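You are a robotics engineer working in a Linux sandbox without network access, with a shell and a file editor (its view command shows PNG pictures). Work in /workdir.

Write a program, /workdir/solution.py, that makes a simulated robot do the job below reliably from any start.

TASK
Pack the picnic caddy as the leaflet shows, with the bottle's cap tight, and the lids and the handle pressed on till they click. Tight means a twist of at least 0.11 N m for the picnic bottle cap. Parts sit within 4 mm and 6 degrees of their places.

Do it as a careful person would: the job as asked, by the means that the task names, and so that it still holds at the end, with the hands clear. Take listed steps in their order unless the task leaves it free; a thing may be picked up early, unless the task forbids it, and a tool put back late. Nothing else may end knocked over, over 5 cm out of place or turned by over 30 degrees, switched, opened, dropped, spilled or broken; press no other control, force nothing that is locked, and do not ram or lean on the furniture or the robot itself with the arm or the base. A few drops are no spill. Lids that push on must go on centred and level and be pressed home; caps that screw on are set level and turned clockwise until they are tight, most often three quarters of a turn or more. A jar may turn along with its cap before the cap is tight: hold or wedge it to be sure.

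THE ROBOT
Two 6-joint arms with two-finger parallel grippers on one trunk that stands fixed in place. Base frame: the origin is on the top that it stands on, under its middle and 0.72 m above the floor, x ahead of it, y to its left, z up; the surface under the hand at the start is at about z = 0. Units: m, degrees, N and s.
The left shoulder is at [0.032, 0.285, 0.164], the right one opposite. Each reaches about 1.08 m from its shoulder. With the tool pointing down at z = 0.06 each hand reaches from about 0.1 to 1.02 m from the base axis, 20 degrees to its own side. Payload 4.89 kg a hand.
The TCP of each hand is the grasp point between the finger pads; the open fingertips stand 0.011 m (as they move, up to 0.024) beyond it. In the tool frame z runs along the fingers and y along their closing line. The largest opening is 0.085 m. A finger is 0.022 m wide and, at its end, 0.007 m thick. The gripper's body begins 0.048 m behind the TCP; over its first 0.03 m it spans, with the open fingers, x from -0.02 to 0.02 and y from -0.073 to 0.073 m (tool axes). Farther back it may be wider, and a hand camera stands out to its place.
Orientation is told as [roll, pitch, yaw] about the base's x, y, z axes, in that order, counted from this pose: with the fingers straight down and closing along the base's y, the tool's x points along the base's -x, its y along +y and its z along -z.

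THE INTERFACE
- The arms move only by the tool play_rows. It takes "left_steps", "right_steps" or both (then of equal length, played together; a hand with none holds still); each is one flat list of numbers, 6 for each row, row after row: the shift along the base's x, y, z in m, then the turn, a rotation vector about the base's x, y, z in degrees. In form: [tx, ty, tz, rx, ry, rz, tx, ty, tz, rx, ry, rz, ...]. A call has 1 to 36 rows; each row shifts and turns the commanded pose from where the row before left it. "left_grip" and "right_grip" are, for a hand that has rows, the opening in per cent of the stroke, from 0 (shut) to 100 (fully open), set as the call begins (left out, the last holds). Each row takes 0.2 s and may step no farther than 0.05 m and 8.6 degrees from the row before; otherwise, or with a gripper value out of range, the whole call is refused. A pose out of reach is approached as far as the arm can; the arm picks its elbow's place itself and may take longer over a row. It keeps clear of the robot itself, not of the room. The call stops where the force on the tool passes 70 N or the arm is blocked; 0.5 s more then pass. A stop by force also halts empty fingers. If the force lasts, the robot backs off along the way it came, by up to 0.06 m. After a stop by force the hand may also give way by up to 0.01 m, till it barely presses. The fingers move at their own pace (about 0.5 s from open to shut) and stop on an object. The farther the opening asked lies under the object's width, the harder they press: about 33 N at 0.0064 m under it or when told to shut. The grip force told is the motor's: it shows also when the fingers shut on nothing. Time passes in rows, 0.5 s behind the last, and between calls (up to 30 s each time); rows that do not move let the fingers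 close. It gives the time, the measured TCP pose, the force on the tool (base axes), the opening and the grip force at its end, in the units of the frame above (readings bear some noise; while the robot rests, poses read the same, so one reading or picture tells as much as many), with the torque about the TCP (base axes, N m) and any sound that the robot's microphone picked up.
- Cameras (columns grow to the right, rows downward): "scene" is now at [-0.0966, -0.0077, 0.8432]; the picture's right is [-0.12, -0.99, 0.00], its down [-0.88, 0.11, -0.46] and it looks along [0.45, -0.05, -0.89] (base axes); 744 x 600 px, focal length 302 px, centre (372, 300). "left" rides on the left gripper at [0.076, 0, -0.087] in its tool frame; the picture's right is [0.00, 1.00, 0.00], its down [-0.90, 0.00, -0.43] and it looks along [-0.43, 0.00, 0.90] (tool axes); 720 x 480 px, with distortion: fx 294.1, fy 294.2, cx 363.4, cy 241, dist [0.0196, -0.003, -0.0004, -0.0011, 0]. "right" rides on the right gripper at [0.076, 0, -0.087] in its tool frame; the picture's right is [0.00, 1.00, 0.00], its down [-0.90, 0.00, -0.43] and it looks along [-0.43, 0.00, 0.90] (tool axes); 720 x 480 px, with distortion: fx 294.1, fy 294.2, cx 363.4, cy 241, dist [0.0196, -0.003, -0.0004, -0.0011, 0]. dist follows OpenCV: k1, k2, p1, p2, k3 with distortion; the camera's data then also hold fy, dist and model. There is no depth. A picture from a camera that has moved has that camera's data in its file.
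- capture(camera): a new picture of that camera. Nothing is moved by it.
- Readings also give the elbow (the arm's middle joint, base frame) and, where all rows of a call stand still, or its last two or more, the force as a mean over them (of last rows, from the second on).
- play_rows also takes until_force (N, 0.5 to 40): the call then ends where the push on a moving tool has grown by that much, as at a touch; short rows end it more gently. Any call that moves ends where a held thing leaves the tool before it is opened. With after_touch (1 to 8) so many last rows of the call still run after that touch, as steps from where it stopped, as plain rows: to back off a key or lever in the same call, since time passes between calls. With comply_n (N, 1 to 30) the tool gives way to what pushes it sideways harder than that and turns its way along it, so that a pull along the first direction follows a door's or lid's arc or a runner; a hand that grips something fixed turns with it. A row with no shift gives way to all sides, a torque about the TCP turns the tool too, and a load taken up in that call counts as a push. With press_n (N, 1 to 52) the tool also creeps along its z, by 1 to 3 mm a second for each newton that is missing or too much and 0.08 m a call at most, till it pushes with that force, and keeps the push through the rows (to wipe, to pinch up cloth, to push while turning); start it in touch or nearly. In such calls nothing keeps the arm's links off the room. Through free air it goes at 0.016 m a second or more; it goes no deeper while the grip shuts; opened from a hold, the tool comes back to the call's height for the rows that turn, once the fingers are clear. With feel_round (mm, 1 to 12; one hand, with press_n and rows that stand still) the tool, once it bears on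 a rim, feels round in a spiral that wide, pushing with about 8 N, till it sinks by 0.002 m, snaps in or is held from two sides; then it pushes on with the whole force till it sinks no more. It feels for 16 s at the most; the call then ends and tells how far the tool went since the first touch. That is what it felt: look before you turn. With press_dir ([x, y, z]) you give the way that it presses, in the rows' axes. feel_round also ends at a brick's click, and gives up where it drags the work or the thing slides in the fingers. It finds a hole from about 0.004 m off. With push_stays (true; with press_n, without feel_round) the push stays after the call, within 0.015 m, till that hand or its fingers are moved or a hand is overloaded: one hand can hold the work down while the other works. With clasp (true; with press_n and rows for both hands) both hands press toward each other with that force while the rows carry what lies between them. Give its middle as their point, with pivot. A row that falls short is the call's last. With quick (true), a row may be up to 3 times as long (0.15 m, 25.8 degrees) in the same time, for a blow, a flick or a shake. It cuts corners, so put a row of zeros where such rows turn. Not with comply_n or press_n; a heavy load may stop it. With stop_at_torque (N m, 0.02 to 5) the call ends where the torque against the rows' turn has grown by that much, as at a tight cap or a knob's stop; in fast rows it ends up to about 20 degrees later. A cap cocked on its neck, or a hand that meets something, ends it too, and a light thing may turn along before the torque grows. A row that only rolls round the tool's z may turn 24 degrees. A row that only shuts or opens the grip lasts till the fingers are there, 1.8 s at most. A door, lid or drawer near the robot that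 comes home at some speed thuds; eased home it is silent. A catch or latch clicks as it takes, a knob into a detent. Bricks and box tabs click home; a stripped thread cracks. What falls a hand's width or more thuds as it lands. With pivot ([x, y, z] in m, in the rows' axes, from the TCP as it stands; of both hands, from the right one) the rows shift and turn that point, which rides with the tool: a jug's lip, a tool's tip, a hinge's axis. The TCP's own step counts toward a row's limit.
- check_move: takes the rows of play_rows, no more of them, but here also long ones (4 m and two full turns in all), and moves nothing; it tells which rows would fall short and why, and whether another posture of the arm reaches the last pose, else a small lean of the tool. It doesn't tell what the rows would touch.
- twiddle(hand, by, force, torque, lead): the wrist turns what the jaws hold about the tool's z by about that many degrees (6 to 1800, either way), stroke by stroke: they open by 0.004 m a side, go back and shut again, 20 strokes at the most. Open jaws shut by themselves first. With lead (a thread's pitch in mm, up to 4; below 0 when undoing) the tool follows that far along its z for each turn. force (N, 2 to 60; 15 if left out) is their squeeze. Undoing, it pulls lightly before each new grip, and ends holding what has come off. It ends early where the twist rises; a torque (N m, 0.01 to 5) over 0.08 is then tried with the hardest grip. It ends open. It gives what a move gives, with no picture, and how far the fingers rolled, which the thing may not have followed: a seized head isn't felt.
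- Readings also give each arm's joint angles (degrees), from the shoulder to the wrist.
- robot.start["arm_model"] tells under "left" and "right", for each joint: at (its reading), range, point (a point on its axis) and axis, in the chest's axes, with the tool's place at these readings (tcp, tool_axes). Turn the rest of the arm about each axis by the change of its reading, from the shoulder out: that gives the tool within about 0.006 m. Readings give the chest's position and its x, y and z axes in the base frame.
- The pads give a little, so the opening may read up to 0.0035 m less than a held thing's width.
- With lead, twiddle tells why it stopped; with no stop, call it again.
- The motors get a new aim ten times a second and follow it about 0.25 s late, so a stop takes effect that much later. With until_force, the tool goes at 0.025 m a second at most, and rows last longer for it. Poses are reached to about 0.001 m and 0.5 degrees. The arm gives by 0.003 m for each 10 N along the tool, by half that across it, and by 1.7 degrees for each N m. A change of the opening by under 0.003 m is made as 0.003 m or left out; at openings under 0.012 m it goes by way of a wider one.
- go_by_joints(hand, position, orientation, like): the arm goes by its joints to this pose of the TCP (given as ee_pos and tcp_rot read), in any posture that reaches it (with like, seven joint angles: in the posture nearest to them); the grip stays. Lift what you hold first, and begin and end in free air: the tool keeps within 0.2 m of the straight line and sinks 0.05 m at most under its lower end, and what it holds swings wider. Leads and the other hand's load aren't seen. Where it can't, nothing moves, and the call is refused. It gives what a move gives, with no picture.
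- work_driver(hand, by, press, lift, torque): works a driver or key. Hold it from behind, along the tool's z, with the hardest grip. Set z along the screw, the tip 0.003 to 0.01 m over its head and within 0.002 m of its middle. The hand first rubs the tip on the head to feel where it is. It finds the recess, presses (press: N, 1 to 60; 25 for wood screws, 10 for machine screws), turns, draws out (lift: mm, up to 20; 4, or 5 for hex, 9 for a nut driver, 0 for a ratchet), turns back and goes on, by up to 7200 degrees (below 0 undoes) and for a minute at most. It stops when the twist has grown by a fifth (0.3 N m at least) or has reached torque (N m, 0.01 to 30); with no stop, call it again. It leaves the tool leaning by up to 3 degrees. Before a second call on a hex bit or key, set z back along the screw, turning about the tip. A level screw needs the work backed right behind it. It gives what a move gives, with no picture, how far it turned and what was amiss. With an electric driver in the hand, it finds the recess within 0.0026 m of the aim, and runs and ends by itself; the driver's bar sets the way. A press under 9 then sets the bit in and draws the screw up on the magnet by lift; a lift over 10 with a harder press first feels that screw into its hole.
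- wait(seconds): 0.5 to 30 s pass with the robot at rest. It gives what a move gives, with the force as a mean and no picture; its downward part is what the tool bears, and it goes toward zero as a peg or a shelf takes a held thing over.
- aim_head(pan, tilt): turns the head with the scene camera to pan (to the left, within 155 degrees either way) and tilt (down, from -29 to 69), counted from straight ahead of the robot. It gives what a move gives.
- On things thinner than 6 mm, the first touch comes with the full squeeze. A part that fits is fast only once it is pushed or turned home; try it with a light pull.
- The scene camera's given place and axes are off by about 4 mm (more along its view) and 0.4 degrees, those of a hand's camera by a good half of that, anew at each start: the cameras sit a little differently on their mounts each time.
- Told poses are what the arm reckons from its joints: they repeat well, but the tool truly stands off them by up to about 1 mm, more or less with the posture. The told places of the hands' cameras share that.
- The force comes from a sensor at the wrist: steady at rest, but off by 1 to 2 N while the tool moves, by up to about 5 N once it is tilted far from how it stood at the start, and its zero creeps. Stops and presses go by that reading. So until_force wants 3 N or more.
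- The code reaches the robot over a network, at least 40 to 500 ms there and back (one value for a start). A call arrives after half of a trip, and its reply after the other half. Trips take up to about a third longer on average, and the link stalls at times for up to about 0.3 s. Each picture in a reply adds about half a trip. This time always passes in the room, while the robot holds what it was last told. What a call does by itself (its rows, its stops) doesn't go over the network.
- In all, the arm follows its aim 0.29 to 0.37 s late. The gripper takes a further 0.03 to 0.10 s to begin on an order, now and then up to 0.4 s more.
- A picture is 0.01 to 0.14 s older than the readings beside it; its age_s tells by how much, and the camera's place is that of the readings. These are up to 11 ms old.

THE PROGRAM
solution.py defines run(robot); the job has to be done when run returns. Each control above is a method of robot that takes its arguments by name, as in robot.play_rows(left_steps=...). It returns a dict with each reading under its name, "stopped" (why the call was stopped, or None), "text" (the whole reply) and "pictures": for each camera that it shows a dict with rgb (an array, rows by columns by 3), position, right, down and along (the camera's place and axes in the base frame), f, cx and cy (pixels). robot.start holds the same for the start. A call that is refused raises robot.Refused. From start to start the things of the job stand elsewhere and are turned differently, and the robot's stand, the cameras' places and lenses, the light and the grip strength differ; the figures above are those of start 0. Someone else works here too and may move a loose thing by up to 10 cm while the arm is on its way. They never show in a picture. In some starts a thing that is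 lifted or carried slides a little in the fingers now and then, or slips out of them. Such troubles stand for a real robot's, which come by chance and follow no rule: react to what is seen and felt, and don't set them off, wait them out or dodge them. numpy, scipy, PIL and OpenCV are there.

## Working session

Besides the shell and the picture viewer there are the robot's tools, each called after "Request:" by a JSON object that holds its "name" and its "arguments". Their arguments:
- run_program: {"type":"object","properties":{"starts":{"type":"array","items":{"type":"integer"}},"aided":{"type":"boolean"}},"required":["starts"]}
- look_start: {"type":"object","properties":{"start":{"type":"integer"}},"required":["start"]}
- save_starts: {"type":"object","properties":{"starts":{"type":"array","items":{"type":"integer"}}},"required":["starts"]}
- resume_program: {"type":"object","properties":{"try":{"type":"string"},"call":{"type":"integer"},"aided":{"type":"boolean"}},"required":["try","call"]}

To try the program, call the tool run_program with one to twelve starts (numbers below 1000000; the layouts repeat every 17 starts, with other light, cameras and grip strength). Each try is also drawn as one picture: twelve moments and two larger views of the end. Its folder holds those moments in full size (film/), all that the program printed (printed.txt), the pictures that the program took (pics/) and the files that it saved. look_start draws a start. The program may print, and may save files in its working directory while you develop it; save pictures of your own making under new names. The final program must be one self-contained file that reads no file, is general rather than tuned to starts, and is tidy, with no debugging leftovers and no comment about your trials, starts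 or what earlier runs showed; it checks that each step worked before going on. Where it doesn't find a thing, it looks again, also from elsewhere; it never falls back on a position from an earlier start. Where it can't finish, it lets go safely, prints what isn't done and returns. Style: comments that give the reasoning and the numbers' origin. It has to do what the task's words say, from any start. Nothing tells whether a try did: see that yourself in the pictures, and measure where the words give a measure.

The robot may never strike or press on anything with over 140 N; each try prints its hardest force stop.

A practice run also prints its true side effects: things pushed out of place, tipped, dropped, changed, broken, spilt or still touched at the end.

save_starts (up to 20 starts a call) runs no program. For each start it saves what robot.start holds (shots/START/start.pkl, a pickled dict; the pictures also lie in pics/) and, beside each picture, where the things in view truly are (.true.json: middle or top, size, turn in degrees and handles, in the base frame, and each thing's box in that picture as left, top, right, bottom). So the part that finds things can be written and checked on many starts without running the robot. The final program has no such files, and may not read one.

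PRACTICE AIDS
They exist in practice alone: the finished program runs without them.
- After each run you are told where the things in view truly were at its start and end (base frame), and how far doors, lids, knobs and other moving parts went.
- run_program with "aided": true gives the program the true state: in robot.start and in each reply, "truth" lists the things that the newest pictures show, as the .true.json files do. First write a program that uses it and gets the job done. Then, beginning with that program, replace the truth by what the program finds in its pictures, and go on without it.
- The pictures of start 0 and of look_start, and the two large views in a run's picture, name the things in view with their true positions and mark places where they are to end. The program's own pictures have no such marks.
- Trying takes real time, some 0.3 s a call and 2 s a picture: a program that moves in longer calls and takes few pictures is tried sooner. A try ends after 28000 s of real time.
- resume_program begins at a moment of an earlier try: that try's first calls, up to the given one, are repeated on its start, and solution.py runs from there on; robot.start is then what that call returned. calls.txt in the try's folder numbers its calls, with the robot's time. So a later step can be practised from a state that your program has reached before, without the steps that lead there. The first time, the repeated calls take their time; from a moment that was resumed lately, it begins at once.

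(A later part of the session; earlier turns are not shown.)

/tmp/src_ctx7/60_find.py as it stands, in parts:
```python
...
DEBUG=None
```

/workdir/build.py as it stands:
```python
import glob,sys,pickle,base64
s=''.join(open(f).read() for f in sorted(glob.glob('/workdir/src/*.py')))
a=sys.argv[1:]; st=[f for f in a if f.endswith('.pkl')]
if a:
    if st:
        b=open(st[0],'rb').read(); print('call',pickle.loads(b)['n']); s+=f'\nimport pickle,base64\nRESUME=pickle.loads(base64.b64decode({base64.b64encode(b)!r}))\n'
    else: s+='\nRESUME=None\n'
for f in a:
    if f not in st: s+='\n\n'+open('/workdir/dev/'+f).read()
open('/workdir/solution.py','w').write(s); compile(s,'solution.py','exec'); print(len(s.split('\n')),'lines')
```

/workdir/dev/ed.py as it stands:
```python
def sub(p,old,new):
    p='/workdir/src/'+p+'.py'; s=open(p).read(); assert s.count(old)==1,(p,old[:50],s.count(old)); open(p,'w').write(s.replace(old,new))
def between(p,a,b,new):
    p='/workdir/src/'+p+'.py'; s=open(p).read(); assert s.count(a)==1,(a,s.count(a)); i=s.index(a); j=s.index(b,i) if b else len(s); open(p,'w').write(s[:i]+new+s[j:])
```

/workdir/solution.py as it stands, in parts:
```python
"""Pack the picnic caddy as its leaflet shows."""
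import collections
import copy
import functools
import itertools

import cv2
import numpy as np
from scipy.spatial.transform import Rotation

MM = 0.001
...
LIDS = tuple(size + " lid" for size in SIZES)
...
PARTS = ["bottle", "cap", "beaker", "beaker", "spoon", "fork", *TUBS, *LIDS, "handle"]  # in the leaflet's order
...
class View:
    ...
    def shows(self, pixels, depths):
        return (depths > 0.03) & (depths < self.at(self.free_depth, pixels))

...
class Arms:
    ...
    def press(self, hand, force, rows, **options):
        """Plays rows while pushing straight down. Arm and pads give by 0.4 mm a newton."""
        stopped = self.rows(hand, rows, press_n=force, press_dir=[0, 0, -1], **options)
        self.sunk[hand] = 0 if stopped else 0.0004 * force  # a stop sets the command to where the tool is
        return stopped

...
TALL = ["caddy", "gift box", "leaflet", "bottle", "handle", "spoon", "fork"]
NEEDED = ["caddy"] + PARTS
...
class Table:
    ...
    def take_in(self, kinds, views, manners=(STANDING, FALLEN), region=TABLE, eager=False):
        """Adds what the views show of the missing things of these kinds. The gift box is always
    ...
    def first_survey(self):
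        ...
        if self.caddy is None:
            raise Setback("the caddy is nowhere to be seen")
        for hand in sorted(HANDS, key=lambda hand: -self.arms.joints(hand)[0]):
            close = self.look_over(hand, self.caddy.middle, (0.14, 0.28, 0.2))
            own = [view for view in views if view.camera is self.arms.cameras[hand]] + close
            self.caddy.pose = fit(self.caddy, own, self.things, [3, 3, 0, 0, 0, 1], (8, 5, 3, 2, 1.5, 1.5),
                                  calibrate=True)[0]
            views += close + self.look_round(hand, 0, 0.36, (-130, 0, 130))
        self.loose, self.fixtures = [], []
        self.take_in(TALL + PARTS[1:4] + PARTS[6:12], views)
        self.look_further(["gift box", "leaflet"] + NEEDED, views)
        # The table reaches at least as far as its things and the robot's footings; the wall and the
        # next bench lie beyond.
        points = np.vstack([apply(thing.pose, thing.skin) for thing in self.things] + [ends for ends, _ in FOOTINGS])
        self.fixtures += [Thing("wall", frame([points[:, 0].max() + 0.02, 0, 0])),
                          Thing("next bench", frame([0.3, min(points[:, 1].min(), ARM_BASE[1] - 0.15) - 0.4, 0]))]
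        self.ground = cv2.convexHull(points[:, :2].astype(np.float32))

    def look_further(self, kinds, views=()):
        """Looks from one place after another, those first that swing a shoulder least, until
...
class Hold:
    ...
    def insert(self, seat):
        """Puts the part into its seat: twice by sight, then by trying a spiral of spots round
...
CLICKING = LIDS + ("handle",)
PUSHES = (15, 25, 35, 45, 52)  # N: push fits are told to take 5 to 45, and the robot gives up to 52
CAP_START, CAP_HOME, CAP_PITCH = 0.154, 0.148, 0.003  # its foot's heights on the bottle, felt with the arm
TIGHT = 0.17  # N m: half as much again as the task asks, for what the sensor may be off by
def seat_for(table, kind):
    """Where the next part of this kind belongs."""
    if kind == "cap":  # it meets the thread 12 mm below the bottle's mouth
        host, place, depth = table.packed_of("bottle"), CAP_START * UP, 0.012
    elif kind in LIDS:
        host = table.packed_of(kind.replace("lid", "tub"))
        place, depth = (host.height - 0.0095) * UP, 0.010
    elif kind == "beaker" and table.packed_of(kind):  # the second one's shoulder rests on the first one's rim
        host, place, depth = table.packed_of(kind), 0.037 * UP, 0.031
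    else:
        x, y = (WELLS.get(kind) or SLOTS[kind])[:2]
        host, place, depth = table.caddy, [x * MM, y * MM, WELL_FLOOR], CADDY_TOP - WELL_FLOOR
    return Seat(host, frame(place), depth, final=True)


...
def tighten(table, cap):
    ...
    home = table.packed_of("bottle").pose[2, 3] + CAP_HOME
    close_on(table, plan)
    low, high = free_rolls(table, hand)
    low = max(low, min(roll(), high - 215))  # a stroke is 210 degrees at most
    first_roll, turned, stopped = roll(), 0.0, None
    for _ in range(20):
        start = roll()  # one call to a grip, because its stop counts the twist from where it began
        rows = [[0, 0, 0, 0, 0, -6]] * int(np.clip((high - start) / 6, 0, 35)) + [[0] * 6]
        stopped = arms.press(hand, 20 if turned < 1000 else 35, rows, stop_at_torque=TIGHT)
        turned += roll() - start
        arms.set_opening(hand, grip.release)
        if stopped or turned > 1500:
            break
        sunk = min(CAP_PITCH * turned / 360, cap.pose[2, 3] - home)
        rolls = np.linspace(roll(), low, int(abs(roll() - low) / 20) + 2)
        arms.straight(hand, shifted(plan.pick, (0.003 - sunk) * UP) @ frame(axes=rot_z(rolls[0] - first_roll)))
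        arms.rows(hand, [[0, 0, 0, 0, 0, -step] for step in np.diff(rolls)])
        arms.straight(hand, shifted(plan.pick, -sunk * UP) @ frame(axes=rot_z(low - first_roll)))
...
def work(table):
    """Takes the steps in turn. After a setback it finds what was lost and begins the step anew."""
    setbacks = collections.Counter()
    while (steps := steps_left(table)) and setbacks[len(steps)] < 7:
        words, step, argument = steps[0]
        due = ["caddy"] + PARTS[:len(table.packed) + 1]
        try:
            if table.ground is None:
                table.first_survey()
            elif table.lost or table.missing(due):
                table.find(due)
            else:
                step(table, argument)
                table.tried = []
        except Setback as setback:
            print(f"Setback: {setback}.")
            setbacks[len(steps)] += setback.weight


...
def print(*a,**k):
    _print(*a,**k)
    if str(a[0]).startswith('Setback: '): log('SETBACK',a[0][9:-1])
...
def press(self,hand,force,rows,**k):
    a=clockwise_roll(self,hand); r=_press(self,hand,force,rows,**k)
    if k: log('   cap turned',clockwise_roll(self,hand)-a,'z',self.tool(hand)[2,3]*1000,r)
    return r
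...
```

```bash
cd /workdir && cat > /tmp/e3.py <<'EOF'
import sys; sys.path.insert(0,'/workdir/dev')
from ed import *
sub('00_head','''"""Pack the picnic caddy as its leaflet shows."""
''','''"""Pack the picnic caddy as its leaflet shows.

The leaflet's order is: the bottle and its cap, two nested beakers, spoon and fork, three tubs,
their lids and the handle. The hand cameras find each thing by laying its outline over their
pictures. For each part, a hand and a grip are chosen that have room both where it stands and
where it belongs. It is aimed by sight, lowered until it bears, and checked: by the depth it
reached and by a look, by its click, or by the cap's twist and height. After a setback the
program looks for what it has lost and begins that step anew.
"""
''')
sub('80_table','''        self.take_in(TALL + PARTS[1:4] + PARTS[6:12], views)
        self.look_further(["gift box", "leaflet"] + NEEDED, views)
''','''        everything = ["gift box", "leaflet"] + NEEDED
        self.take_in(everything, views)
        self.look_further(everything, views)
''')
sub('80_table','''        self.loose, self.fixtures = [], []
        everything''','''        self.loose, self.fixtures = [], []  # with the cameras' seats known, all is measured afresh
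        everything''')
sub('90_job','''    elif kind in LIDS:
        host =''','''    elif kind in LIDS:  # its skirt meets the rim 10 mm before it is home
        host =''')
sub('90_job','''PUSHES = (15,''','''PUSHES = (15,''')
sub('90_job','''    setbacks = collections.Counter()
''','''    setbacks = collections.Counter()  # for each step; seven allow for a slip, a moved part and some new grips
''')
sub('90_job','''        stopped = arms.press(hand, 20 if turned < 1000 else 35, rows, stop_at_torque=TIGHT)
''','''        # The thread is two turns long. Well past that the bottle is turning along, and needs more push.
        stopped = arms.press(hand, 20 if turned < 1000 else 35, rows, stop_at_torque=TIGHT)
''')
EOF
python /tmp/e3.py && python build.py && python -m py_compile solution.py && awk 'length>120{print FILENAME": "FNR}' solution.py; python - <<'EOF'
import ast,re,collections
s=open('/workdir/solution.py').read(); t=ast.parse(s)
names=collections.Counter(re.findall(r'[A-Za-z_]\w*',re.sub(r'#.*','',s)))
defs=[n.name for n in ast.walk(t) if isinstance(n,(ast.FunctionDef,ast.ClassDef))]+[x.id for n in t.body if isinstance(n,ast.Assign) for tg in n.targets for x in ast.walk(tg) if isinstance(x,ast.Name)]+[a.asname or a.name for n in t.body if isinstance(n,(ast.Import,ast.ImportFrom)) for a in n.names]
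print('unused',[d for d in defs if names[d]<2])
attrs={n.attr for n in ast.walk(t) if isinstance(n,ast.Attribute) and isinstance(n.ctx,ast.Store)}-{n.attr for n in ast.walk(t) if isinstance(n,ast.Attribute) and isinstance(n.ctx,ast.Load)}
print('attrs only stored',attrs)
print(re.findall(r'.*(?:open\(|pickle|truth|DEBUG|trial|start \d|\brun \d|earlier).*',s))
EOF
sed -n '/^def square/,/^class View/p' solution.py; cp solution.py /tmp/final_v1.py
```

```text
2071 lines
unused []
attrs only stored set()
[]
def square(reach):
    """The pixels within so many of the middle one."""
    return np.ones((2 * reach + 1,) * 2)


def colour_mask(rgb, colour):
    """Where a balanced picture shows this colour, in whatever light."""
    ratios = -np.diff(np.log(cv2.GaussianBlur(rgb, (0, 0), 1.0) + 0.04), axis=2)  # the offset calms dark grain

    def plain(name):
        return cv2.inRange(ratios, *np.array(COLOURS[name]).T)

    mask = plain(colour)
    if colour == "cream":  # under a lamp it bleaches, and is then 1.3 to 1.9 times as bright as the table
        mask |= plain("paper") * (rgb.mean(2) > 1.3)
    if colour == "olive":  # next to the caddy it is lit orange, and reads as a dark yellow
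        mask |= plain("yellow") * (rgb.mean(2) < 0.8) & cv2.dilate(plain("orange"), square(10))
    return mask


class View:
def square_edges(solid, middle=(0, 0, 0), hollow=False):
    """The edges of a square solid: up its corners and round its two ends. Of a hole, its mouth."""
    signs = np.array([[1, 1], [-1, 1], [-1, -1], [1, -1]])
    corners = middle + solid.offset + np.array([np.c_[signs * (x, y), np.full(4, z)]
                                                for x, y, z in zip(solid.half_x, solid.half_y, solid.z)])
    following = np.roll(corners, -1, axis=1)
    faces = np.cross(following[:-1] - corners[:-1], corners[1:] - corners[:-1]) * (-1 if hollow else 1)
    edges = [straight_edge(corners[-1, i], following[-1, i], UP, faces[-1, i]) for i in range(4)]
    if not hollow:
        edges += [straight_edge(corners[0, i], following[0, i], -UP, faces[0, i]) for i in range(4)]
        edges += [straight_edge(corners[level, i], corners[level + 1, i], faces[level, i - 1], faces[level, i])
                  for level in range(len(faces)) for i in range(4)]
    return edges


# Inner radii of the open rims: without them a fit takes a rim's inner edge for its outer one.
RIM_INSIDE = {"beaker": 0.0243, "bottle": 0.0132, "small tub": 0.0199, "medium tub": 0.0229, "large tub": 0.0259}


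@functools.cache
def sharp_edges(kind):
    edges = []
    for solid in SHAPES[kind]:
        if solid.is_round:
            edges += [ring_edge(solid.z[0] * UP, solid.half_x[0], -UP, 20)]
            if solid is SHAPES[kind][-1]:
                edges += [ring_edge(solid.z[-1] * UP, solid.half_x[-1], UP, 48)]
        elif isinstance(solid, Solid):
            edges += square_edges(solid)
    if kind in RIM_INSIDE:
        edges += [ring_edge(SHAPES[kind][-1].z[-1] * UP, RIM_INSIDE[kind], UP, 32, hollow=True)]
    if kind == "caddy":
        for x, y, radius in WELLS.values():
            edges += [ring_edge([x * MM, y * MM, CADDY_TOP], radius * MM, UP, 32, hollow=True)]
        for x, y, half_x, half_y in SLOTS.values():
            edges += square_edges(block(half_x, half_y, -1, 0), [x * MM, y * MM, CADDY_TOP], hollow=True)
    return np.concatenate(edges)


def outline(kind, eyes, step=1):
    """A thing's edges as seen from eyes (N x 3, in its own frame): points, tangents, directions
    into the thing (N x S x 3 each) and whether each faces the eye."""
    point, tangent, first, second = sharp_edges(kind)[::step].transpose(1, 0, 2)
    sight = eyes[:, None] - point
    faces = np.array([(sight * first).sum(-1), (sight * second).sum(-1)]) > 0
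    # The edges of a flat part lie too close together to be told apart, but for its contour.
    facing = faces[0] ^ faces[1] if kind in FLAT else faces[0] | faces[1]
    pieces = [(point + 0 * sight, tangent + 0 * sight, -first - second + 0 * sight, facing)]
    for solid in SHAPES[kind]:  # round sides have their edges where the line of sight grazes them
        if isinstance(solid, Loop):
            line, tangent = (np.tile(values[::step], (2, 1)) for values in (solid.line, solid.tangents))
            across = np.cross(tangent, unit(eyes[:, None] - line)) * np.repeat([1, -1], len(line) // 2)[:, None]
            out = unit(across)
            pieces.append((line + solid.radius * out, tangent + 0 * out, -out, np.linalg.norm(across, axis=-1) > 0.3))
        elif solid.is_round:
            count = max(int(np.ptp(solid.z) / 0.007 / step), 1)
            z = np.tile(solid.z[0] + np.ptp(solid.z) * (np.arange(count) + 0.5) / count, 2)
            radius = np.interp(z, solid.z, solid.half_x)
            slope = (np.interp(z + 1e-5, solid.z, solid.half_x) - radius) / 1e-5
            cosine = (radius + slope * (eyes[:, 2:] - z)) / np.maximum(np.hypot(eyes[:, :1], eyes[:, 1:2]), 1e-6)
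            angle = np.arctan2(eyes[:, 1:2], eyes[:, :1]) + np.repeat([1, -1], count) * np.arccos(cosine.clip(-1, 1))
            out = np.stack([np.cos(angle), np.sin(angle), 0 * angle], -1)
            pieces.append((radius[:, None] * out + z[:, None] * UP, slope[:, None] * out + UP, -out, abs(cosine) < 0.9))
    return [np.concatenate(part, axis=1) for part in zip(*pieces)]


def drawn(view, kind, poses, step=1):
    """The outline of a thing at each of the poses in a view: its points in the thing's frame,
    their pixels, the outward normals in the picture and whether each can show."""
    eyes = ((view.pose[:3, 3] - poses[:, :3, 3])[:, None] @ poses[:, :3, :3])[:, 0]
    points, tangents, inward, facing = outline(kind, eyes, step)
    pixels, depths = view.project(carried(poses, points))
    along = unit(view.project(carried(poses, points + 1e-4 * tangents))[0] - pixels)
    # Seen from the eye, the thing lies on this side of its edge.
    side = np.sign((np.cross(points - eyes[:, None], tangents) * inward).sum(-1))
    normals = side[..., None] * np.stack([along[..., 1], -along[..., 0]], -1)
    return points, pixels, normals, facing & view.shows(pixels, depths)


def rough_scores(kind, poses, views, blur, step):
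    """For many poses, the share of the outline that has an edge nearby and the colour within."""
    hits, counts = np.zeros(len(poses)), np.zeros(len(poses))
    for view in views:
        pixels, depths = view.project(carried(poses, [[0, 0, SHAPES[kind][-1].z[-1] / 2]])[:, 0])
        framed = np.flatnonzero((depths > 0.05) & (depths < FAR) & (abs(pixels / view.size - 0.5) < 0.6).all(1))
        for batch in np.array_split(framed, len(framed) // 500 + 1):
            _, pixels, normals, seen = drawn(view, kind, poses[batch], step)
            x, y = np.moveaxis(normals, -1, 0)
            edge = view.edges(pixels, blur)
            match = (edge[..., 0] * (x * x - y * y) + edge[..., 1] * 2 * x * y).clip(-0.3, 1)
            hits[batch] += (seen * match * view.coloured(kind, pixels - blur * normals, blur)).sum(1)
            counts[batch] += seen.sum(1)
    return hits / (counts + 40 / step)  # the added count keeps a glimpse from scoring high


def hidden(points, eye, things):
    """Whether the line of sight to each point passes through one of the things."""
    reach = np.r_[0.003, 0.006, np.arange(0.01, 0.1, 0.005), np.arange(0.1, 0.4, 0.01)]
    sight = eye - points
    rays = points[:, None] + np.minimum(reach, np.linalg.norm(sight, axis=1)[:, None])[..., None] * unit(sight)[:, None]
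    return np.any([(thing.distance(rays, 0.0) < -0.0006).any(1) for thing in things], axis=0)


def find_edges(view, kind, pixels, normals, reach):
    """Looks along each normal, up to reach pixels, for an edge with the thing's colour within.
    Gives how far out it lies and how sure it is (0 to 1)."""
    offsets = np.arange(-reach - 1, reach + 1.1, 0.5)
    line = pixels[:, None] + offsets[:, None] * normals[:, None]
    beside = normals[:, None, ::-1] * [1, -1]
    profile = np.mean([cv2.remap(view.rgb, (line + side * beside).astype(np.float32), None, cv2.INTER_CUBIC)
                       for side in (-1, 0, 1)], axis=0)
    slope = np.sqrt(((profile[:, 2:] - profile[:, :-2]) ** 2).mean(2))
    before, here, after = slope[:, :-2], slope[:, 1:-1], slope[:, 2:]
    offsets = offsets[2:-2]
    colour, beyond = (view.coloured(kind, line[:, 2:-2] + side * normals[:, None]) for side in (-1.5, 1.5))
    if kind in FLAT:  # its other side is within reach too; there the colour lies beyond the edge
        colour = colour * (colour >= beyond)
    # A step of 5 % of the table's brightness in one pixel stands well clear of the grain.
    sure = (here >= before) & (here > after)
    sure = sure * here ** 2 / (here ** 2 + 0.035 ** 2) * np.minimum(0.15 + 1.5 * colour, 1)
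    best = (sure * here ** 0.3 * np.exp(-0.5 * (offsets / reach) ** 2)).argmax(1)
    before, here, after, sure = (values[np.arange(len(best)), best] for values in (before, here, after, sure))
    return offsets[best] + 0.25 * ((after - before) / np.maximum(2 * here - before - after, 1e-9)).clip(-1, 1), sure


def nudge(change):
    """A small change of pose from shifts in mm and turns in degrees."""
    return frame(change[:3] * MM, Rotation.from_rotvec(change[3:], degrees=True).as_matrix())


SEAT_DOUBT = np.array([2.5, 2.5, 2.5, 0.3, 0.3, 0.3])  # mm and degrees, as the task tells


def fit(thing, views, things, doubt, reaches=(4, 2, 1.5), basis=None, calibrate=False):
    """The pose, near the thing's own, at which its outline lies best on the edges in the views.
    Doubt tells how far it may be off (mm, degrees) along and about the axes of the basis, its own
    by default. With calibrate, the seat of the views' camera is fitted too. Also gives the share
    of the visible outline that then lies on an edge, and the number of visible points."""
    basis = thing.pose if basis is None else basis
    within = np.linalg.inv(basis) @ thing.pose
    doubt = np.r_[doubt, SEAT_DOUBT * calibrate]
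    free = np.flatnonzero(doubt)
    change = np.zeros(12)
    others = [other for other in things if other is not thing]

    def pose_of(change):
        return basis @ nudge(change[:6]) @ within

    def misses(change):
        pose, seat = pose_of(change), nudge(change[6:])
        return np.concatenate([((view.project(apply(pose, points), view.pose @ seat)[0] - found) * normals).sum(1)
                               for view, points, normals, found, _ in matches])

    for reach in reaches:
        pose, matches = pose_of(change), []
        for view in views:
            points, _, normals, seen = (part[0] for part in drawn(view, thing.kind, pose[None]))
            if seen.sum() >= 4:
                seen[seen] = ~hidden(apply(pose, points[seen]), view.pose[:3, 3], others + [Thing(thing.kind, pose)])
            if seen.sum() >= 4:
                pixels = view.project(apply(pose, points[seen]), view.pose @ nudge(change[6:]))[0]
                offsets, sure = find_edges(view, thing.kind, pixels, normals[seen], reach)
                matches.append((view, points[seen], normals[seen], pixels + offsets[:, None] * normals[seen], sure))
        if not matches:
            return thing.pose, 0.0, 0
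        sure = np.concatenate([match[-1] for match in matches])
        miss = misses(change)
        slopes = np.stack([(misses(change + 0.01 * np.eye(12)[i]) - miss) / 0.01 for i in free], 1)
        step = np.zeros(len(free))
        for scale in np.geomspace(reach, reach / 4, 5):  # stray edges lose their weight by and by
            weights = sure / (1 + ((miss + slopes @ step) / scale) ** 2) ** 2
            prior = doubt[free] ** -2.0
            step = -np.linalg.solve(slopes.T * weights @ slopes + np.diag(prior),
                                    slopes.T * weights @ miss + prior * change[free])
        change[free] += step
    share = (sure * np.exp(-0.5 * (misses(change) / 0.8) ** 2)).mean()
    if calibrate:
        views[0].camera.seat = views[0].camera.seat @ nudge(change[6:])
    return pose_of(change), share, len(sure)


# ======================================================================================
# Finding things on the table
# ======================================================================================
TABLE = np.array([[-0.1, -0.9], [0.85, 0.9]])  # corners of what the arms can reach and see
RACK_FLOOR = 0.005  # flat parts stand so high in their racks


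# A thing stands as it was laid out, has fallen over on the table, or lies on or against other things.
STANDING, FALLEN, ASKEW = range(3)


def resting_poses(kind, manner):
    """The poses in which a thing may rest in this manner, with its middle over the origin."""
    thing = Thing(kind, np.eye(4))

    def on_table(tilt, roll):
        axes = rot_y(tilt) @ rot_z(roll)
        return frame(-(thing.skin @ axes[2]).min() * UP - thing.height / 2 * axes[:, 2] * [1, 1, 0], axes)

    faces = [90, -90] if kind == "spoon" else [-90]  # the others look the same with their back up
    if manner == STANDING:
        return [frame(RACK_FLOOR * UP * (kind in FLAT))]
    if manner == FALLEN:  # at the slope that brings its weight lowest; a beaker may also stand on its rim
        lying = [min((on_table(tilt, face) for tilt in np.arange(80, 100, 0.5)),
                     key=lambda pose: apply(pose, 0.42 * thing.height * UP)[2]) for face in faces]
        return [on_table(180, 0)] * (kind == "beaker") + lying
    tilts = np.arange(0, 91 if kind in ENDS_ALIKE else 121, 15)  # a short fall does not stand a thing on its head
    return [shifted(on_table(tilt, face), rise * UP) for tilt in tilts for face in faces
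            for rise in np.arange(0, 0.08, 0.009)]  # up to the top of a packed tub


def placed(rests, spots):
    """The poses at the spots (x, y, yaw, index of the resting pose)."""
    poses = np.tile(np.eye(4), (len(spots), 1, 1))
    poses[:, :3, :3] = Rotation.from_euler("z", spots[:, 2:3], degrees=True).as_matrix()
    poses[:, :2, 3] = spots[:, :2]
    return poses @ np.array(rests)[spots[:, 3].astype(int)]


def in_rack(part):
    return part.kind in FLAT and lean_of(part.pose) < 10 and part.pose[2, 3] < 2 * RACK_FLOOR


def rack_of(part):
    return Thing("rack", frame(part.pose[:3, 3] * [1, 1, 0], rot_z(yaw_of(part.pose))))


def settle(thing, views, things, reaches, askew=False):
    """Fits a thing that can only slide about, or has some play in its rack, or may lie anyhow."""
    if askew:
        pose, share, count = fit(thing, views, things, [6, 6, 6, 8, 8, 8], reaches, frame(thing.middle))
        if is_level(pose):  # then it stands on something flat, and is quite level
            pose[:3, :3] = Rotation.align_vectors(np.sign(pose[2, 2]) * UP, pose[:3, 2])[0].as_matrix() @ pose[:3, :3]
        return pose, share, count
    if in_rack(thing):
        # A single view is that of the hand about to take it, edge on: it tells nothing sideways.
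        sideways = 6.0 if len(views) > 1 else 0.0
        return fit(thing, views, things + [rack_of(thing)], [sideways, 4, 0, 1.5, sideways / 8, 3], reaches)
    turn = 0.0 if thing.is_round and is_level(thing.pose) else 6.0
    return fit(thing, views, things, [6, 6, 0, 0, 0, turn], reaches, frame(thing.middle))


def room_at(points, things, far=0.1):
    """How far each point is from the nearest of the things and of the robot's footings."""
    return np.min([thing.distance(points, far) for thing in things]
< truncated lines 272-955 >
...      if grip.by_edges and not stopped:  # fingertips that do not skim the table ride over a thin part
            arms.straight(hand, shifted(plan.pick, -0.004 * UP), 0.0007, until_force=3)
        arms.set_opening(hand, max(grip.width - 0.008, 0))  # 6.4 mm under the width gives the full squeeze
        if -0.0035 < arms.opening(hand) - grip.width < 0.002:
            return
        fault = "was not between the fingers"
        arms.set_opening(hand, grip.approach)
    arms.straight(hand, shifted(plan.pick, HOVER * UP))
    raise table.lose(plan.part, fault)


def take(table, parts, seat, choices=None):
    """Takes whichever of the parts is easiest to bring to the seat, and tells whether any could be."""
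    plans = [plan for part in parts for plan in transfer_plans(table.things, part, seat.pose, seat.rise, choices)]
    plan = come_over(table, plans, seat.rise)
    if plan is not None:
        close_on(table, plan)
        table.hold = Hold(table, plan, seat)
        table.hold.lift(HOVER)
    return plan is not None


def reach(table, part, most_lean=45):
    """Brings a hand over a part that is to stay where it is, as plumb as there is room for."""
    choices = [grip for grip in GRIPS[part.kind] if abs(grip.lean) <= most_lean and not grip.by_edges]
    return come_over(table, transfer_plans(table.things, part, part.pose, HOVER, choices), HOVER)


def touch_top(arms, hand, part):
    """Lowers the shut fingertips onto the middle of a part, and tells whether they met its top."""
    axes = arms.tool(hand)[:3, :3]
    touch = frame(apply(part.pose, part.height * UP) - tip_reach(0) * axes[:, 2], axes)
    arms.straight(hand, shifted(touch, 0.025 * UP), 0.008, 0.0)
    return bool(arms.straight(hand, shifted(touch, -0.006 * UP), 0.002, until_force=4))


def feel_which_way_up(table, part):
    """A tub is open at its top and a lid or cap is shut there; if the fingertips find it
    otherwise, the part stands on its head."""
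    turned_over = frame(part.height * UP, rot_y(180))
    if lean_of(part.pose) > 90:
        part.pose = part.pose @ turned_over
    plan = reach(table, part, 0)
    if plan is not None:
        if touch_top(table.arms, plan.hand, part) == (part.kind in TUBS):
            part.pose = part.pose @ turned_over
        table.arms.straight(plan.hand, shifted(plan.pick, HOVER * UP))
        table.unsure.remove(part.kind)


def free_spots(things, ground, count):
    """Spots on the ground that both hands reach, with the most room round them."""
    grid = np.stack(np.meshgrid(np.arange(0.2, 0.61, 0.02), np.arange(-0.3, 0.51, 0.02), 0.02), -1).reshape(-1, 3)
    inside = np.array([cv2.pointPolygonTest(ground, spot[:2], True) for spot in grid])
    # Close to its own footing an arm is clumsy, and close to the table's edge a part could roll off.
    room = np.min([room_at(grid, things, 0.3), room_at(grid, []) / 2, inside], axis=0)
    spots = []
    for _ in range(count):
        spots.append(grid[room.argmax(), :2])
        room[np.linalg.norm(grid[:, :2] - spots[-1], axis=1) < 0.13] = -1
    return spots


def stopovers(table, part, seat):
    """Yields places where a part can be left for a fresh grip that leads on to its seat, each with
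    the grips to take it there: upright ones, then ones on its side. Cutlery does not stand on the
    table, but the handle's slot holds it."""
    others = [thing for thing in table.things if thing is not part]
    spots = free_spots(others, table.ground, 5)

    def on_table(rests, yaws):
        poses = placed(rests, np.array([[*spot, yaw, index] for spot in spots for yaw in yaws
                                        for index in range(len(rests))]))
        return [Seat(None, pose) for pose in poses
                if all(thing.distance(apply(pose, part.skin)).min() > 0.02 for thing in others)]

    def leads_to(stop, goals):
        return any(transfer_plans(others, Thing(part.kind, stop.pose), goal.pose, goal.rise) for goal in goals)

    def within_reach(stops, choices):
        return (stop for stop in stops if transfer_plans(others, part, stop.pose, stop.rise, choices))

    if part.is_round:
        upright = on_table([np.eye(4)], [0])
    else:
        upright = [Seat(table.caddy, frame(WELL_FLOOR * UP, rot_z(turn)), CADDY_TOP - WELL_FLOOR)
                   for turn in (0, 180) if part.kind != "handle"]
    upright = [stop for stop in upright if leads_to(stop, [seat])]
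    yield from ((stop, None) for stop in within_reach(upright, None))
    picks = sorted(transfer_plans(others, part, part.pose, HOVER, any_grips(part)), key=lambda plan: plan.cost)
    choices = list(dict.fromkeys(plan.grip for plan in picks))[:6]
    goals = upright[:2] + [seat] * (part.kind not in table.unsure)
    lying = on_table([rest for rest in resting_poses(part.kind, FALLEN) if not is_level(rest)], np.arange(0, 360, 45))
    if choices:
        yield from ((stop, choices) for stop in within_reach(lying, choices) if leads_to(stop, goals))


def fetch(table, kind, seat):
    """Takes a part of this kind with a grip that will do for its seat. One that lies badly is
    first set down elsewhere, as often as it takes to turn it the right way up."""
    for _ in range(5):
        parts = [part for part in table.loose if part.kind == kind]
        part = min(parts, key=lambda part: lean_of(part.pose))
        if kind in table.unsure and is_level(part.pose):
            feel_which_way_up(table, part)
        if kind not in table.unsure and take(table, parts, seat):
            return
        stops = itertools.islice(stopovers(table, part, seat), 10)  # where ten have no path, none has
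        stop = next((stop for stop, choices in stops if take(table, [part], stop, choices)), None)
        if stop is None:
            break
        table.hold.set_down(stop)
    raise Impasse(f"there is no way to take the {kind}")


# ======================================================================================
# The job
# ======================================================================================
CLICKING = LIDS + ("handle",)
PUSHES = (15, 25, 35, 45, 52)  # N: push fits are told to take 5 to 45, and the robot gives up to 52
CAP_START, CAP_HOME, CAP_PITCH = 0.154, 0.148, 0.003  # its foot's heights on the bottle, felt with the arm
TIGHT = 0.17  # N m: half as much again as the task asks, for what the sensor may be off by


def seat_for(table, kind):
    """Where the next part of this kind belongs."""
    if kind == "cap":  # it meets the thread 12 mm below the bottle's mouth
        host, place, depth = table.packed_of("bottle"), CAP_START * UP, 0.012
    elif kind in LIDS:  # its skirt meets the rim 10 mm before it is home
        host = table.packed_of(kind.replace("lid", "tub"))
        place, depth = (host.height - 0.0095) * UP, 0.010
    elif kind == "beaker" and table.packed_of(kind):  # the second one's shoulder rests on the first one's rim
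        host, place, depth = table.packed_of(kind), 0.037 * UP, 0.031
    else:
        x, y = (WELLS.get(kind) or SLOTS[kind])[:2]
        host, place, depth = table.caddy, [x * MM, y * MM, WELL_FLOOR], CADDY_TOP - WELL_FLOOR
    return Seat(host, frame(place), depth, final=True)


def push_till_click(arms, hand, clicks, forces):
    """Pushes down harder and harder until more than so many clicks have been heard."""
    for force in forces:
        if arms.clicks > clicks or arms.press(hand, force, np.zeros((6, 6))):
            break
    return arms.clicks > clicks


def pack(table, kind):
    """Puts a part of this kind in its place."""
    arms, seat = table.arms, seat_for(table, kind)
    if table.hold and table.hold.part.kind != kind:
        table.hold.set_down(table.hold.origin)
    if table.hold is None:
        fetch(table, kind, seat)
    hold, part, clicks = table.hold, table.hold.part, arms.clicks
    hold.seat = seat
    try:
        hold.carry(seat)
        hold.insert(seat)
    except Setback:
        # A fresh grip may do better. But a flat part would not find its rack again from afar.
        if table.hold and table.caddy and (part.is_round or hold.is_over(hold.origin)):
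            hold.set_down(hold.origin)
        raise
    # While it is held, it stays level. More than 35 N would make it slide in the fingers.
    if kind in CLICKING and push_till_click(arms, hold.hand, clicks, PUSHES[:1 if hold.grip.by_edges else 3]):
        table.fast.add(part)
    table.put(part, frame(seat.pose[:3, 3], rot_z(yaw_of(part.pose))))
    hold.let_go()
    if part not in table.fast:  # a click is proof enough; the others have to show in their place
        view = arms.look(hold.hand)
        table.see_caddy(view)
        if not (table.see_packed([view], part)
                or table.see_packed(table.look_over(hold.hand, part.middle, (0.25, 0.25, 0.25)), part)):
            raise table.lose(part, "is not in its place", seat)


def reach_packed(table, part, most_lean):
    plan = reach(table, part, most_lean)
    if plan is None:
        raise Setback(f"there is no way to reach the {part.kind}")
    return plan


def press_home(table, part):
    """Presses on the middle of a part with the shut fingertips."""
    arms, plan = table.arms, reach_packed(table, part, 45)
    clicks = arms.clicks
    clicked = touch_top(arms, plan.hand, part) and push_till_click(arms, plan.hand, clicks, PUSHES)
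    arms.straight(plan.hand, shifted(plan.pick, HOVER * UP))
    if not clicked:  # then it is hardly seated as it should be
        raise table.lose(part, "does not click", seat_for(table, part.kind))
    table.fast.add(part)


def clockwise_roll(arms, hand):
    """The last joint's angle, counted clockwise as seen from above; the left arm is a mirror image."""
    return arms.joints(hand)[5] * MIRROR[hand][1]


def free_rolls(table, hand):
    """The range of clockwise rolls, round the present one, over which a hand on the cap has room."""
    joints, now = table.arms.joints(hand), clockwise_roll(table.arms, hand)
    rolls = np.arange(JOINT_LOW[5] + 6, JOINT_HIGH[5] - 5, 5.0)
    others = [thing for thing in table.things if thing.kind not in ("bottle", "cap")]
    sweep = Sweep(hand, others, table.arms.capsules(hand), table.arms.opening(hand) + 0.012)
    blocked = rolls[sweep.slack([np.r_[joints[:5], roll * MIRROR[hand][1]] for roll in rolls]).min(1) < 0.004]
    return max([rolls[0], *(blocked[blocked < now] + 5)]), min([rolls[-1], *(blocked[blocked > now] - 5)])


def tighten(table, cap):
    """Turns the cap clockwise, stroke by stroke, until it resists with the twist asked for. A push
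    from above wedges the bottle against the floor of its well, so that it does not turn along."""
    arms = table.arms
    plan = reach_packed(table, cap, 0)
    hand, grip = plan.hand, plan.grip
    roll = functools.partial(clockwise_roll, arms, hand)
    home = table.packed_of("bottle").pose[2, 3] + CAP_HOME
    close_on(table, plan)
    low, high = free_rolls(table, hand)
    low = max(low, min(roll(), high - 215))  # a stroke is 210 degrees at most
    first_roll, turned, stopped = roll(), 0.0, None
    for _ in range(20):
        start = roll()  # one call to a grip, because its stop counts the twist from where it began
        rows = [[0, 0, 0, 0, 0, -6]] * int(np.clip((high - start) / 6, 0, 35)) + [[0] * 6]
        # The thread is two turns long. Well past that the bottle is turning along, and needs more push.
        stopped = arms.press(hand, 20 if turned < 1000 else 35, rows, stop_at_torque=TIGHT)
        turned += roll() - start
        arms.set_opening(hand, grip.release)
        if stopped or turned > 1500:
            break
        sunk = min(CAP_PITCH * turned / 360, cap.pose[2, 3] - home)
        rolls = np.linspace(roll(), low, int(abs(roll() - low) / 20) + 2)
        arms.straight(hand, shifted(plan.pick, (0.003 - sunk) * UP) @ frame(axes=rot_z(rolls[0] - first_roll)))
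        arms.rows(hand, [[0, 0, 0, 0, 0, -step] for step in np.diff(rolls)])
        arms.straight(hand, shifted(plan.pick, -sunk * UP) @ frame(axes=rot_z(low - first_roll)))
        arms.set_opening(hand, grip.width - 0.008)
    arms.straight(hand, shifted(arms.tool(hand), (HOVER - 0.015) * UP))
    # A cap that is cocked on its neck resists too, but it stands higher than one that is home.
    cap.pose = frame([*cap.pose[:2, 3], (cap.pose[2, 3] + home) / 2])
    table.put(cap, fit(cap, [arms.look(hand)], table.things, [1, 1, 3, 0, 0, 0], (8, 5, 3, 2, 1.5))[0])
    if "torque" not in str(stopped) or cap.pose[2, 3] > home + 0.003:
        raise Setback("the cap is not tight yet")
    table.fast.add(cap)


def steps_left(table):
    """What the leaflet still asks for, in its order, as (words, function, argument)."""
    packed, steps = list(table.packed), []
    for kind in PARTS:
        part = next((part for part in packed if part.kind == kind), None)
        if part is None:
            steps.append((f"pack the {kind}", pack, kind))
        else:
            packed.remove(part)
        if kind == "cap" and part not in table.fast:
            steps.append(("tighten the cap", tighten, part))
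        if kind in CLICKING and part not in table.fast:
            steps.append((f"press the {kind} home", press_home, part))
    return steps


def leave(table):
    """Sets down whatever is still in a hand and takes both hands away."""
    for _ in range(3):
        try:
            if table.hold:
                table.hold.set_down(table.hold.origin)
            for hand in HANDS:
                table.park(hand)
            return
        except Setback as setback:
            print(f"Setback: {setback}.")
    if table.hold:  # there is no way back, so it is lowered till it bears on whatever is under it
        hand, part = table.hold.hand, table.hold.part
        lowest = apply(part.pose, part.skin)[:, 2].min()
        table.arms.straight(hand, shifted(table.arms.tool(hand), -lowest * UP), 0.005, until_force=4)
        table.hold.let_go()


def work(table):
    """Takes the steps in turn. After a setback it finds what was lost and begins the step anew."""
    setbacks = collections.Counter()  # for each step; seven allow for a slip, a moved part and some new grips
    while (steps := steps_left(table)) and setbacks[len(steps)] < 7:
        words, step, argument = steps[0]
        due = ["caddy"] + PARTS[:len(table.packed) + 1]
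        try:
            if table.ground is None:
                table.first_survey()
            elif table.lost or table.missing(due):
                table.find(due)
            else:
                step(table, argument)
                table.tried = []
        except Setback as setback:
            print(f"Setback: {setback}.")
            setbacks[len(steps)] += setback.weight


def run(robot):
    table = Table(Arms(robot))
    try:
        work(table)
    finally:
        leave(table)
        undone = [words for words, _, _ in steps_left(table)]
        print("Not done: " + ", ".join(undone) + "." if undone else "The caddy is packed.")
```

Request:
{"name": "run_program", "arguments": {"starts": [204,205,206,207,208,209]}}

```text
start 204: the program ran to its end; ended at 970 s after 411 calls; force stops 0; side effects: none; picture: runs/038_start204/film.png
truly, at the start (base frame, m): picnic caddy middle [0.319, -0.074, 0.018], turned -92.0 degrees; small picnic tub middle [0.506, 0.133, 0.025], turned -103.0 degrees; medium picnic tub middle [0.292, 0.362, 0.03], turned 83.0 degrees; large picnic tub middle [0.217, 0.14, 0.035], turned -172.0 degrees; picnic bottle middle [0.164, -0.333, 0.083], turned 50.0 degrees; picnic beaker middle [0.501, -0.388, 0.034], turned -21.0 degrees; picnic beaker middle [0.475, -0.105, 0.034], turned 56.0 degrees; picnic fork middle [0.282, -0.406, 0.074], turned -90.0 degrees; picnic spoon middle [0.278, -0.354, 0.073], turned -90.0 degrees; small tub lid middle [0.322, 0.276, 0.007], turned -14.0 degrees; medium tub lid middle [0.41, 0.136, 0.007], turned -12.0 degrees; large tub lid middle [0.14, 0.3, 0.007], turned -66.0 degrees; picnic bottle cap middle [0.502, -0.269, 0.011], turned -84.0 degrees; caddy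 handle middle [0.42, -0.4, 0.108], turned -90.0 degrees; leaflet middle [0.675, 0.122, 0.133], turned -97.0 degrees; picnic gift box middle [0.71, -0.55, 0.105], turned -86.0 degrees
truly, at the end (base frame, m): picnic caddy middle [0.32, -0.074, 0.018], turned -92.0 degrees; medium picnic tub middle [0.278, -0.073, 0.036], turned 151.0 degrees; large picnic tub middle [0.276, -0.152, 0.041], turned -74.0 degrees; picnic bottle middle [0.362, 0.004, 0.089], turned 48.0 degrees; picnic beaker middle [0.356, -0.153, 0.077], turned -12.0 degrees; picnic beaker middle [0.357, -0.154, 0.04], turned 75.0 degrees; picnic fork middle [0.37, -0.053, 0.075], turned -92.0 degrees; picnic spoon middle [0.37, -0.097, 0.074], turned -92.0 degrees; small tub lid middle [0.279, 0.007, 0.053], turned 104.0 degrees; medium tub lid middle [0.278, -0.073, 0.063], turned 106.0 degrees; large tub lid middle [0.276, -0.152, 0.073], turned 163.0 degrees; picnic bottle cap middle [0.362, 0.004, 0.165], turned -24.0 degrees; caddy handle middle [0.32, -0.074, 0.11], turned -92.0 degrees
Setback: the beaker is not where it was.
The caddy is packed.

start 205: the program ran to its end; ended at 1087 s after 658 calls; force stops 0; side effects: none; picture: runs/038_start205/film.png
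truly, at the start (base frame, m): picnic caddy middle [0.409, -0.218, 0.018], turned -178.0 degrees; small picnic tub middle [0.12, -0.075, 0.025], turned 101.0 degrees; medium picnic tub middle [0.349, 0.121, 0.03], turned -72.0 degrees; large picnic tub middle [0.421, 0.303, 0.035], turned 23.0 degrees; picnic bottle middle [0.581, -0.327, 0.083], turned -168.0 degrees; picnic beaker middle [0.175, -0.519, 0.034], turned 170.0 degrees; picnic beaker middle [0.52, -0.04, 0.034], turned -69.0 degrees; picnic fork middle [0.283, -0.556, 0.074], turned -90.0 degrees; picnic spoon middle [0.278, -0.504, 0.073], turned -90.0 degrees; small tub lid middle [0.47, 0.098, 0.007], turned -95.0 degrees; medium tub lid middle [0.328, -0.052, 0.007], turned -73.0 degrees; large tub lid middle [0.253, 0.118, 0.007], turned 6.0 degrees; picnic bottle cap middle [0.182, -0.323, 0.011], turned -147.0 degrees; caddy handle middle [0.42, -0.55, 0.108], turned -90.0 degrees; leaflet middle [0.681, 0.017, 0.133], turned -91.0 degrees; picnic gift box middle [0.71, -0.7, 0.105], turned -86.0 degrees
truly, at the end (base frame, m): picnic caddy middle [0.407, -0.218, 0.018], turned -178.0 degrees; small picnic tub middle [0.485, -0.171, 0.031], turned -77.0 degrees; medium picnic tub middle [0.405, -0.174, 0.036], turned -2.0 degrees; large picnic tub middle [0.326, -0.178, 0.041], turned -25.0 degrees; picnic bottle middle [0.489, -0.255, 0.089], turned -172.0 degrees; picnic beaker middle [0.327, -0.26, 0.077], turned -70.0 degrees; picnic beaker middle [0.327, -0.261, 0.04], turned -47.0 degrees; picnic fork middle [0.431, -0.268, 0.075], turned -178.0 degrees; picnic spoon middle [0.387, -0.271, 0.074], turned -178.0 degrees; small tub lid middle [0.485, -0.171, 0.053], turned -153.0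 degrees; medium tub lid middle [0.405, -0.174, 0.063], turned -47.0 degrees; large tub lid middle [0.326, -0.178, 0.073], turned -12.0 degrees; picnic bottle cap middle [0.489, -0.255, 0.165], turned -89.0 degrees; caddy handle middle [0.407, -0.218, 0.11], turned -178.0 degrees
Setback: the handle does not go into its place.
Setback: the handle does not go into its place.
Setback: the handle does not go into its place.
The caddy is packed.

start 206: the program ran to its end; ended at 769 s after 399 calls; force stops 0; side effects: none; picture: runs/038_start206/film.png
truly, at the start (base frame, m): picnic caddy middle [0.37, 0.005, 0.018], turned 176.0 degrees; small picnic tub middle [0.215, -0.136, 0.025], turned 15.0 degrees; medium picnic tub middle [0.392, 0.465, 0.03], turned -51.0 degrees; large picnic tub middle [0.353, 0.281, 0.035], turned -25.0 degrees; picnic beaker middle [0.558, -0.292, 0.034], turned -50.0 degrees; picnic beaker middle [0.21, 0.162, 0.034], turned 81.0 degrees; picnic fork middle [0.282, -0.406, 0.074], turned -90.0 degrees; picnic spoon middle [0.278, -0.354, 0.073], turned -90.0 degrees; small tub lid middle [0.445, 0.294, 0.007], turned 113.0 degrees; medium tub lid middle [0.278, 0.425, 0.007], turned -129.0 degrees; large tub lid middle [0.219, 0.264, 0.007], turned -47.0 degrees; picnic bottle cap middle [0.145, -0.301, 0.011], turned 32.0 degrees; caddy handle middle [0.42, -0.4, 0.108], turned -90.0 degrees; leaflet middle [0.67, 0.256, 0.133], turned -91.0 degrees
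truly, at the end (base frame, m): picnic caddy middle [0.37, 0.005, 0.018], turned 176.0 degrees; small picnic tub middle [0.453, 0.042, 0.031], turned 28.0 degrees; medium picnic tub middle [0.374, 0.048, 0.036], turned -75.0 degrees; large picnic tub middle [0.294, 0.054, 0.041], turned -19.0 degrees; picnic bottle middle [0.448, -0.041, 0.089], turned -19.0 degrees; picnic beaker middle [0.288, -0.028, 0.077], turned -45.0 degrees; picnic beaker middle [0.287, -0.028, 0.04], turned 67.0 degrees; picnic fork middle [0.389, -0.047, 0.075], turned 175.0 degrees; picnic spoon middle [0.345, -0.043, 0.074], turned 175.0 degrees; small tub lid middle [0.453, 0.042, 0.053], turned 56.0 degrees; medium tub lid middle [0.374, 0.048, 0.063], turned -103.0 degrees; large tub lid middle [0.294, 0.054, 0.073], turned -61.0 degrees; picnic bottle cap middle [0.448, -0.041, 0.165], turned 102.0 degrees; caddy handle middle [0.37, 0.005, 0.11], turned 175.0 degrees
The caddy is packed.

start 207: the program ran to its end; ended at 839 s after 407 calls; force stops 0; side effects: none; picture: runs/038_start207/film.png
truly, at the start (base frame, m): picnic caddy middle [0.319, -0.044, 0.018], turned 10.0 degrees; small picnic tub middle [0.429, 0.129, 0.025], turned 90.0 degrees; medium picnic tub middle [0.346, 0.328, 0.03], turned 117.0 degrees; large picnic tub middle [0.305, 0.138, 0.035], turned -92.0 degrees; picnic bottle middle [0.424, -0.203, 0.083], turned -100.0 degrees; picnic beaker middle [0.511, 0.047, 0.034], turned 131.0 degrees; picnic fork middle [0.282, -0.456, 0.074], turned -90.0 degrees; picnic spoon middle [0.278, -0.404, 0.073], turned -90.0 degrees; small tub lid middle [0.505, 0.223, 0.007], turned 86.0 degrees; medium tub lid middle [0.18, 0.139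, 0.007], turned 2.0 degrees; large tub lid middle [0.173, 0.296, 0.007], turned 1.0 degrees; picnic bottle cap middle [0.315, -0.29, 0.011], turned 23.0 degrees; caddy handle middle [0.42, -0.45, 0.108], turned -90.0 degrees; leaflet middle [0.668, 0.211, 0.133], turned -92.0 degrees
truly, at the end (base frame, m): picnic caddy middle [0.319, -0.044, 0.018], turned 9.0 degrees; small picnic tub middle [0.248, -0.1, 0.031], turned -141.0 degrees; medium picnic tub middle [0.327, -0.086, 0.036], turned 17.0 degrees; large picnic tub middle [0.406, -0.072, 0.041], turned -132.0 degrees; picnic bottle middle [0.235, -0.016, 0.089], turned -34.0 degrees; picnic beaker middle [0.392, 0.009, 0.077], turned 176.0 degrees; picnic beaker middle [0.391, 0.009, 0.04], turned 131.0 degrees; picnic fork middle [0.29, 0.002, 0.075], turned 9.0 degrees; picnic spoon middle [0.333, 0.009, 0.074], turned 9.0 degrees; small tub lid middle [0.248, -0.1, 0.053], turned 156.0 degrees; medium tub lid middle [0.327, -0.086, 0.063], turned -138.0 degrees; large tub lid middle [0.406, -0.072, 0.073], turned -30.0 degrees; picnic bottle cap middle [0.235, -0.016, 0.165], turned 27.0 degrees; caddy handle middle [0.319, -0.044, 0.11], turned 9.0 degrees
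Setback: the cap is not where it was.
The caddy is packed.

start 208: the program ran to its end; ended at 920 s after 419 calls; force stops 0; side effects: none; picture: runs/038_start208/film.png
truly, at the start (base frame, m): picnic caddy middle [0.395, 0.264, 0.018], turned -6.0 degrees; small picnic tub middle [0.17, 0.254, 0.025], turned 141.0 degrees; medium picnic tub middle [0.428, 0.574, 0.03], turned 4.0 degrees; large picnic tub middle [0.304, 0.6, 0.035], turned -153.0 degrees; picnic bottle middle [0.568, 0.073, 0.083], turned -24.0 degrees; picnic beaker middle [0.143, 0.08, 0.034], turned 9.0 degrees; picnic beaker middle [0.44, 0.058, 0.034], turned 38.0 degrees; picnic fork middle [0.282, -0.156, 0.074], turned -90.0 degrees; picnic spoon middle [0.278, -0.104, 0.073], turned -90.0 degrees; small tub lid middle [0.307, 0.402, 0.007], turned 172.0 degrees; medium tub lid middle [0.201, 0.382, 0.007], turned 106.0 degrees; large tub lid middle [0.111, 0.553, 0.007], turned -154.0 degrees; picnic bottle cap middle [0.14, -0.112, 0.011], turned -34.0 degrees; caddy handle middle [0.42, -0.15, 0.108], turned -90.0 degrees; leaflet middle [0.664, 0.384, 0.133], turned -86.0 degrees
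truly, at the end (base frame, m): picnic caddy middle [0.395, 0.264, 0.018], turned -6.0 degrees; medium picnic tub middle [0.392, 0.223, 0.036], turned -71.0 degrees; large picnic tub middle [0.471, 0.213, 0.041], turned 152.0 degrees; picnic bottle middle [0.321, 0.312, 0.089], turned 45.0 degrees; picnic beaker middle [0.48, 0.296, 0.04], turned 26.0 degrees; picnic beaker middle [0.481, 0.296, 0.077], turned 100.0 degrees; picnic fork middle [0.378, 0.316, 0.075], turned -6.0 degrees; picnic spoon middle [0.422, 0.311, 0.074], turned -6.0 degrees; small tub lid middle [0.313, 0.228, 0.053], turned -13.0 degrees; medium tub lid middle [0.392, 0.223, 0.063], turned 51.0 degrees; large tub lid middle [0.471, 0.213, 0.073], turned 71.0 degrees; picnic bottle cap middle [0.321, 0.312, 0.165], turned -29.0 degrees; caddy handle middle [0.395, 0.264, 0.11], turned -5.0 degrees
The caddy is packed.

start 209: the program ran to its end; ended at 744 s after 404 calls; force stops 0; side effects: none; picture: runs/038_start209/film.png
truly, at the start (base frame, m): picnic caddy middle [0.365, -0.232, 0.018], turned -87.0 degrees; small picnic tub middle [0.442, -0.007, 0.025], turned -122.0 degrees; medium picnic tub middle [0.476, 0.235, 0.03], turned -132.0 degrees; large picnic tub middle [0.28, 0.221, 0.035], turned -96.0 degrees; picnic bottle middle [0.589, -0.24, 0.083], turned 175.0 degrees; picnic beaker middle [0.428, -0.439, 0.034], turned 164.0 degrees; picnic beaker middle [0.421, 0.125, 0.034], turned -132.0 degrees; small tub lid middle [0.08, -0.1, 0.007], turned -27.0 degrees; medium tub lid middle [0.198, -0.116, 0.007], turned 1.0 degrees; large tub lid middle [0.299, 0.013, 0.007], turned -52.0 degrees; picnic bottle cap middle [0.145, -0.226,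 0.011], turned 89.0 degrees; leaflet middle [0.663, 0.043, 0.133], turned -82.0 degrees; picnic gift box middle [0.71, -0.7, 0.105], turned -86.0 degrees
truly, at the end (base frame, m): picnic caddy middle [0.365, -0.232, 0.018], turned -87.0 degrees; small picnic tub middle [0.318, -0.153, 0.031], turned -90.0 degrees; medium picnic tub middle [0.323, -0.234, 0.036], turned -57.0 degrees; large picnic tub middle [0.327, -0.314, 0.041], turned -53.0 degrees; picnic bottle middle [0.402, -0.151, 0.089], turned 173.0 degrees; picnic beaker middle [0.409, -0.31, 0.04], turned 168.0 degrees; picnic beaker middle [0.408, -0.309, 0.077], turned -139.0 degrees; picnic fork middle [0.413, -0.208, 0.075], turned -86.0 degrees; picnic spoon middle [0.416, -0.251, 0.074], turned -87.0 degrees; small tub lid middle [0.318, -0.153, 0.053], turned -105.0 degrees; medium tub lid middle [0.323, -0.234, 0.063], turned 64.0 degrees; large tub lid middle [0.327, -0.314, 0.073], turned 11.0 degrees; picnic bottle cap middle [0.402, -0.151, 0.165], turned 94.0 degrees; caddy handle middle [0.365, -0.232, 0.11], turned -87.0 degrees
Setback: the medium tub is not where it was.
The caddy is packed.
```

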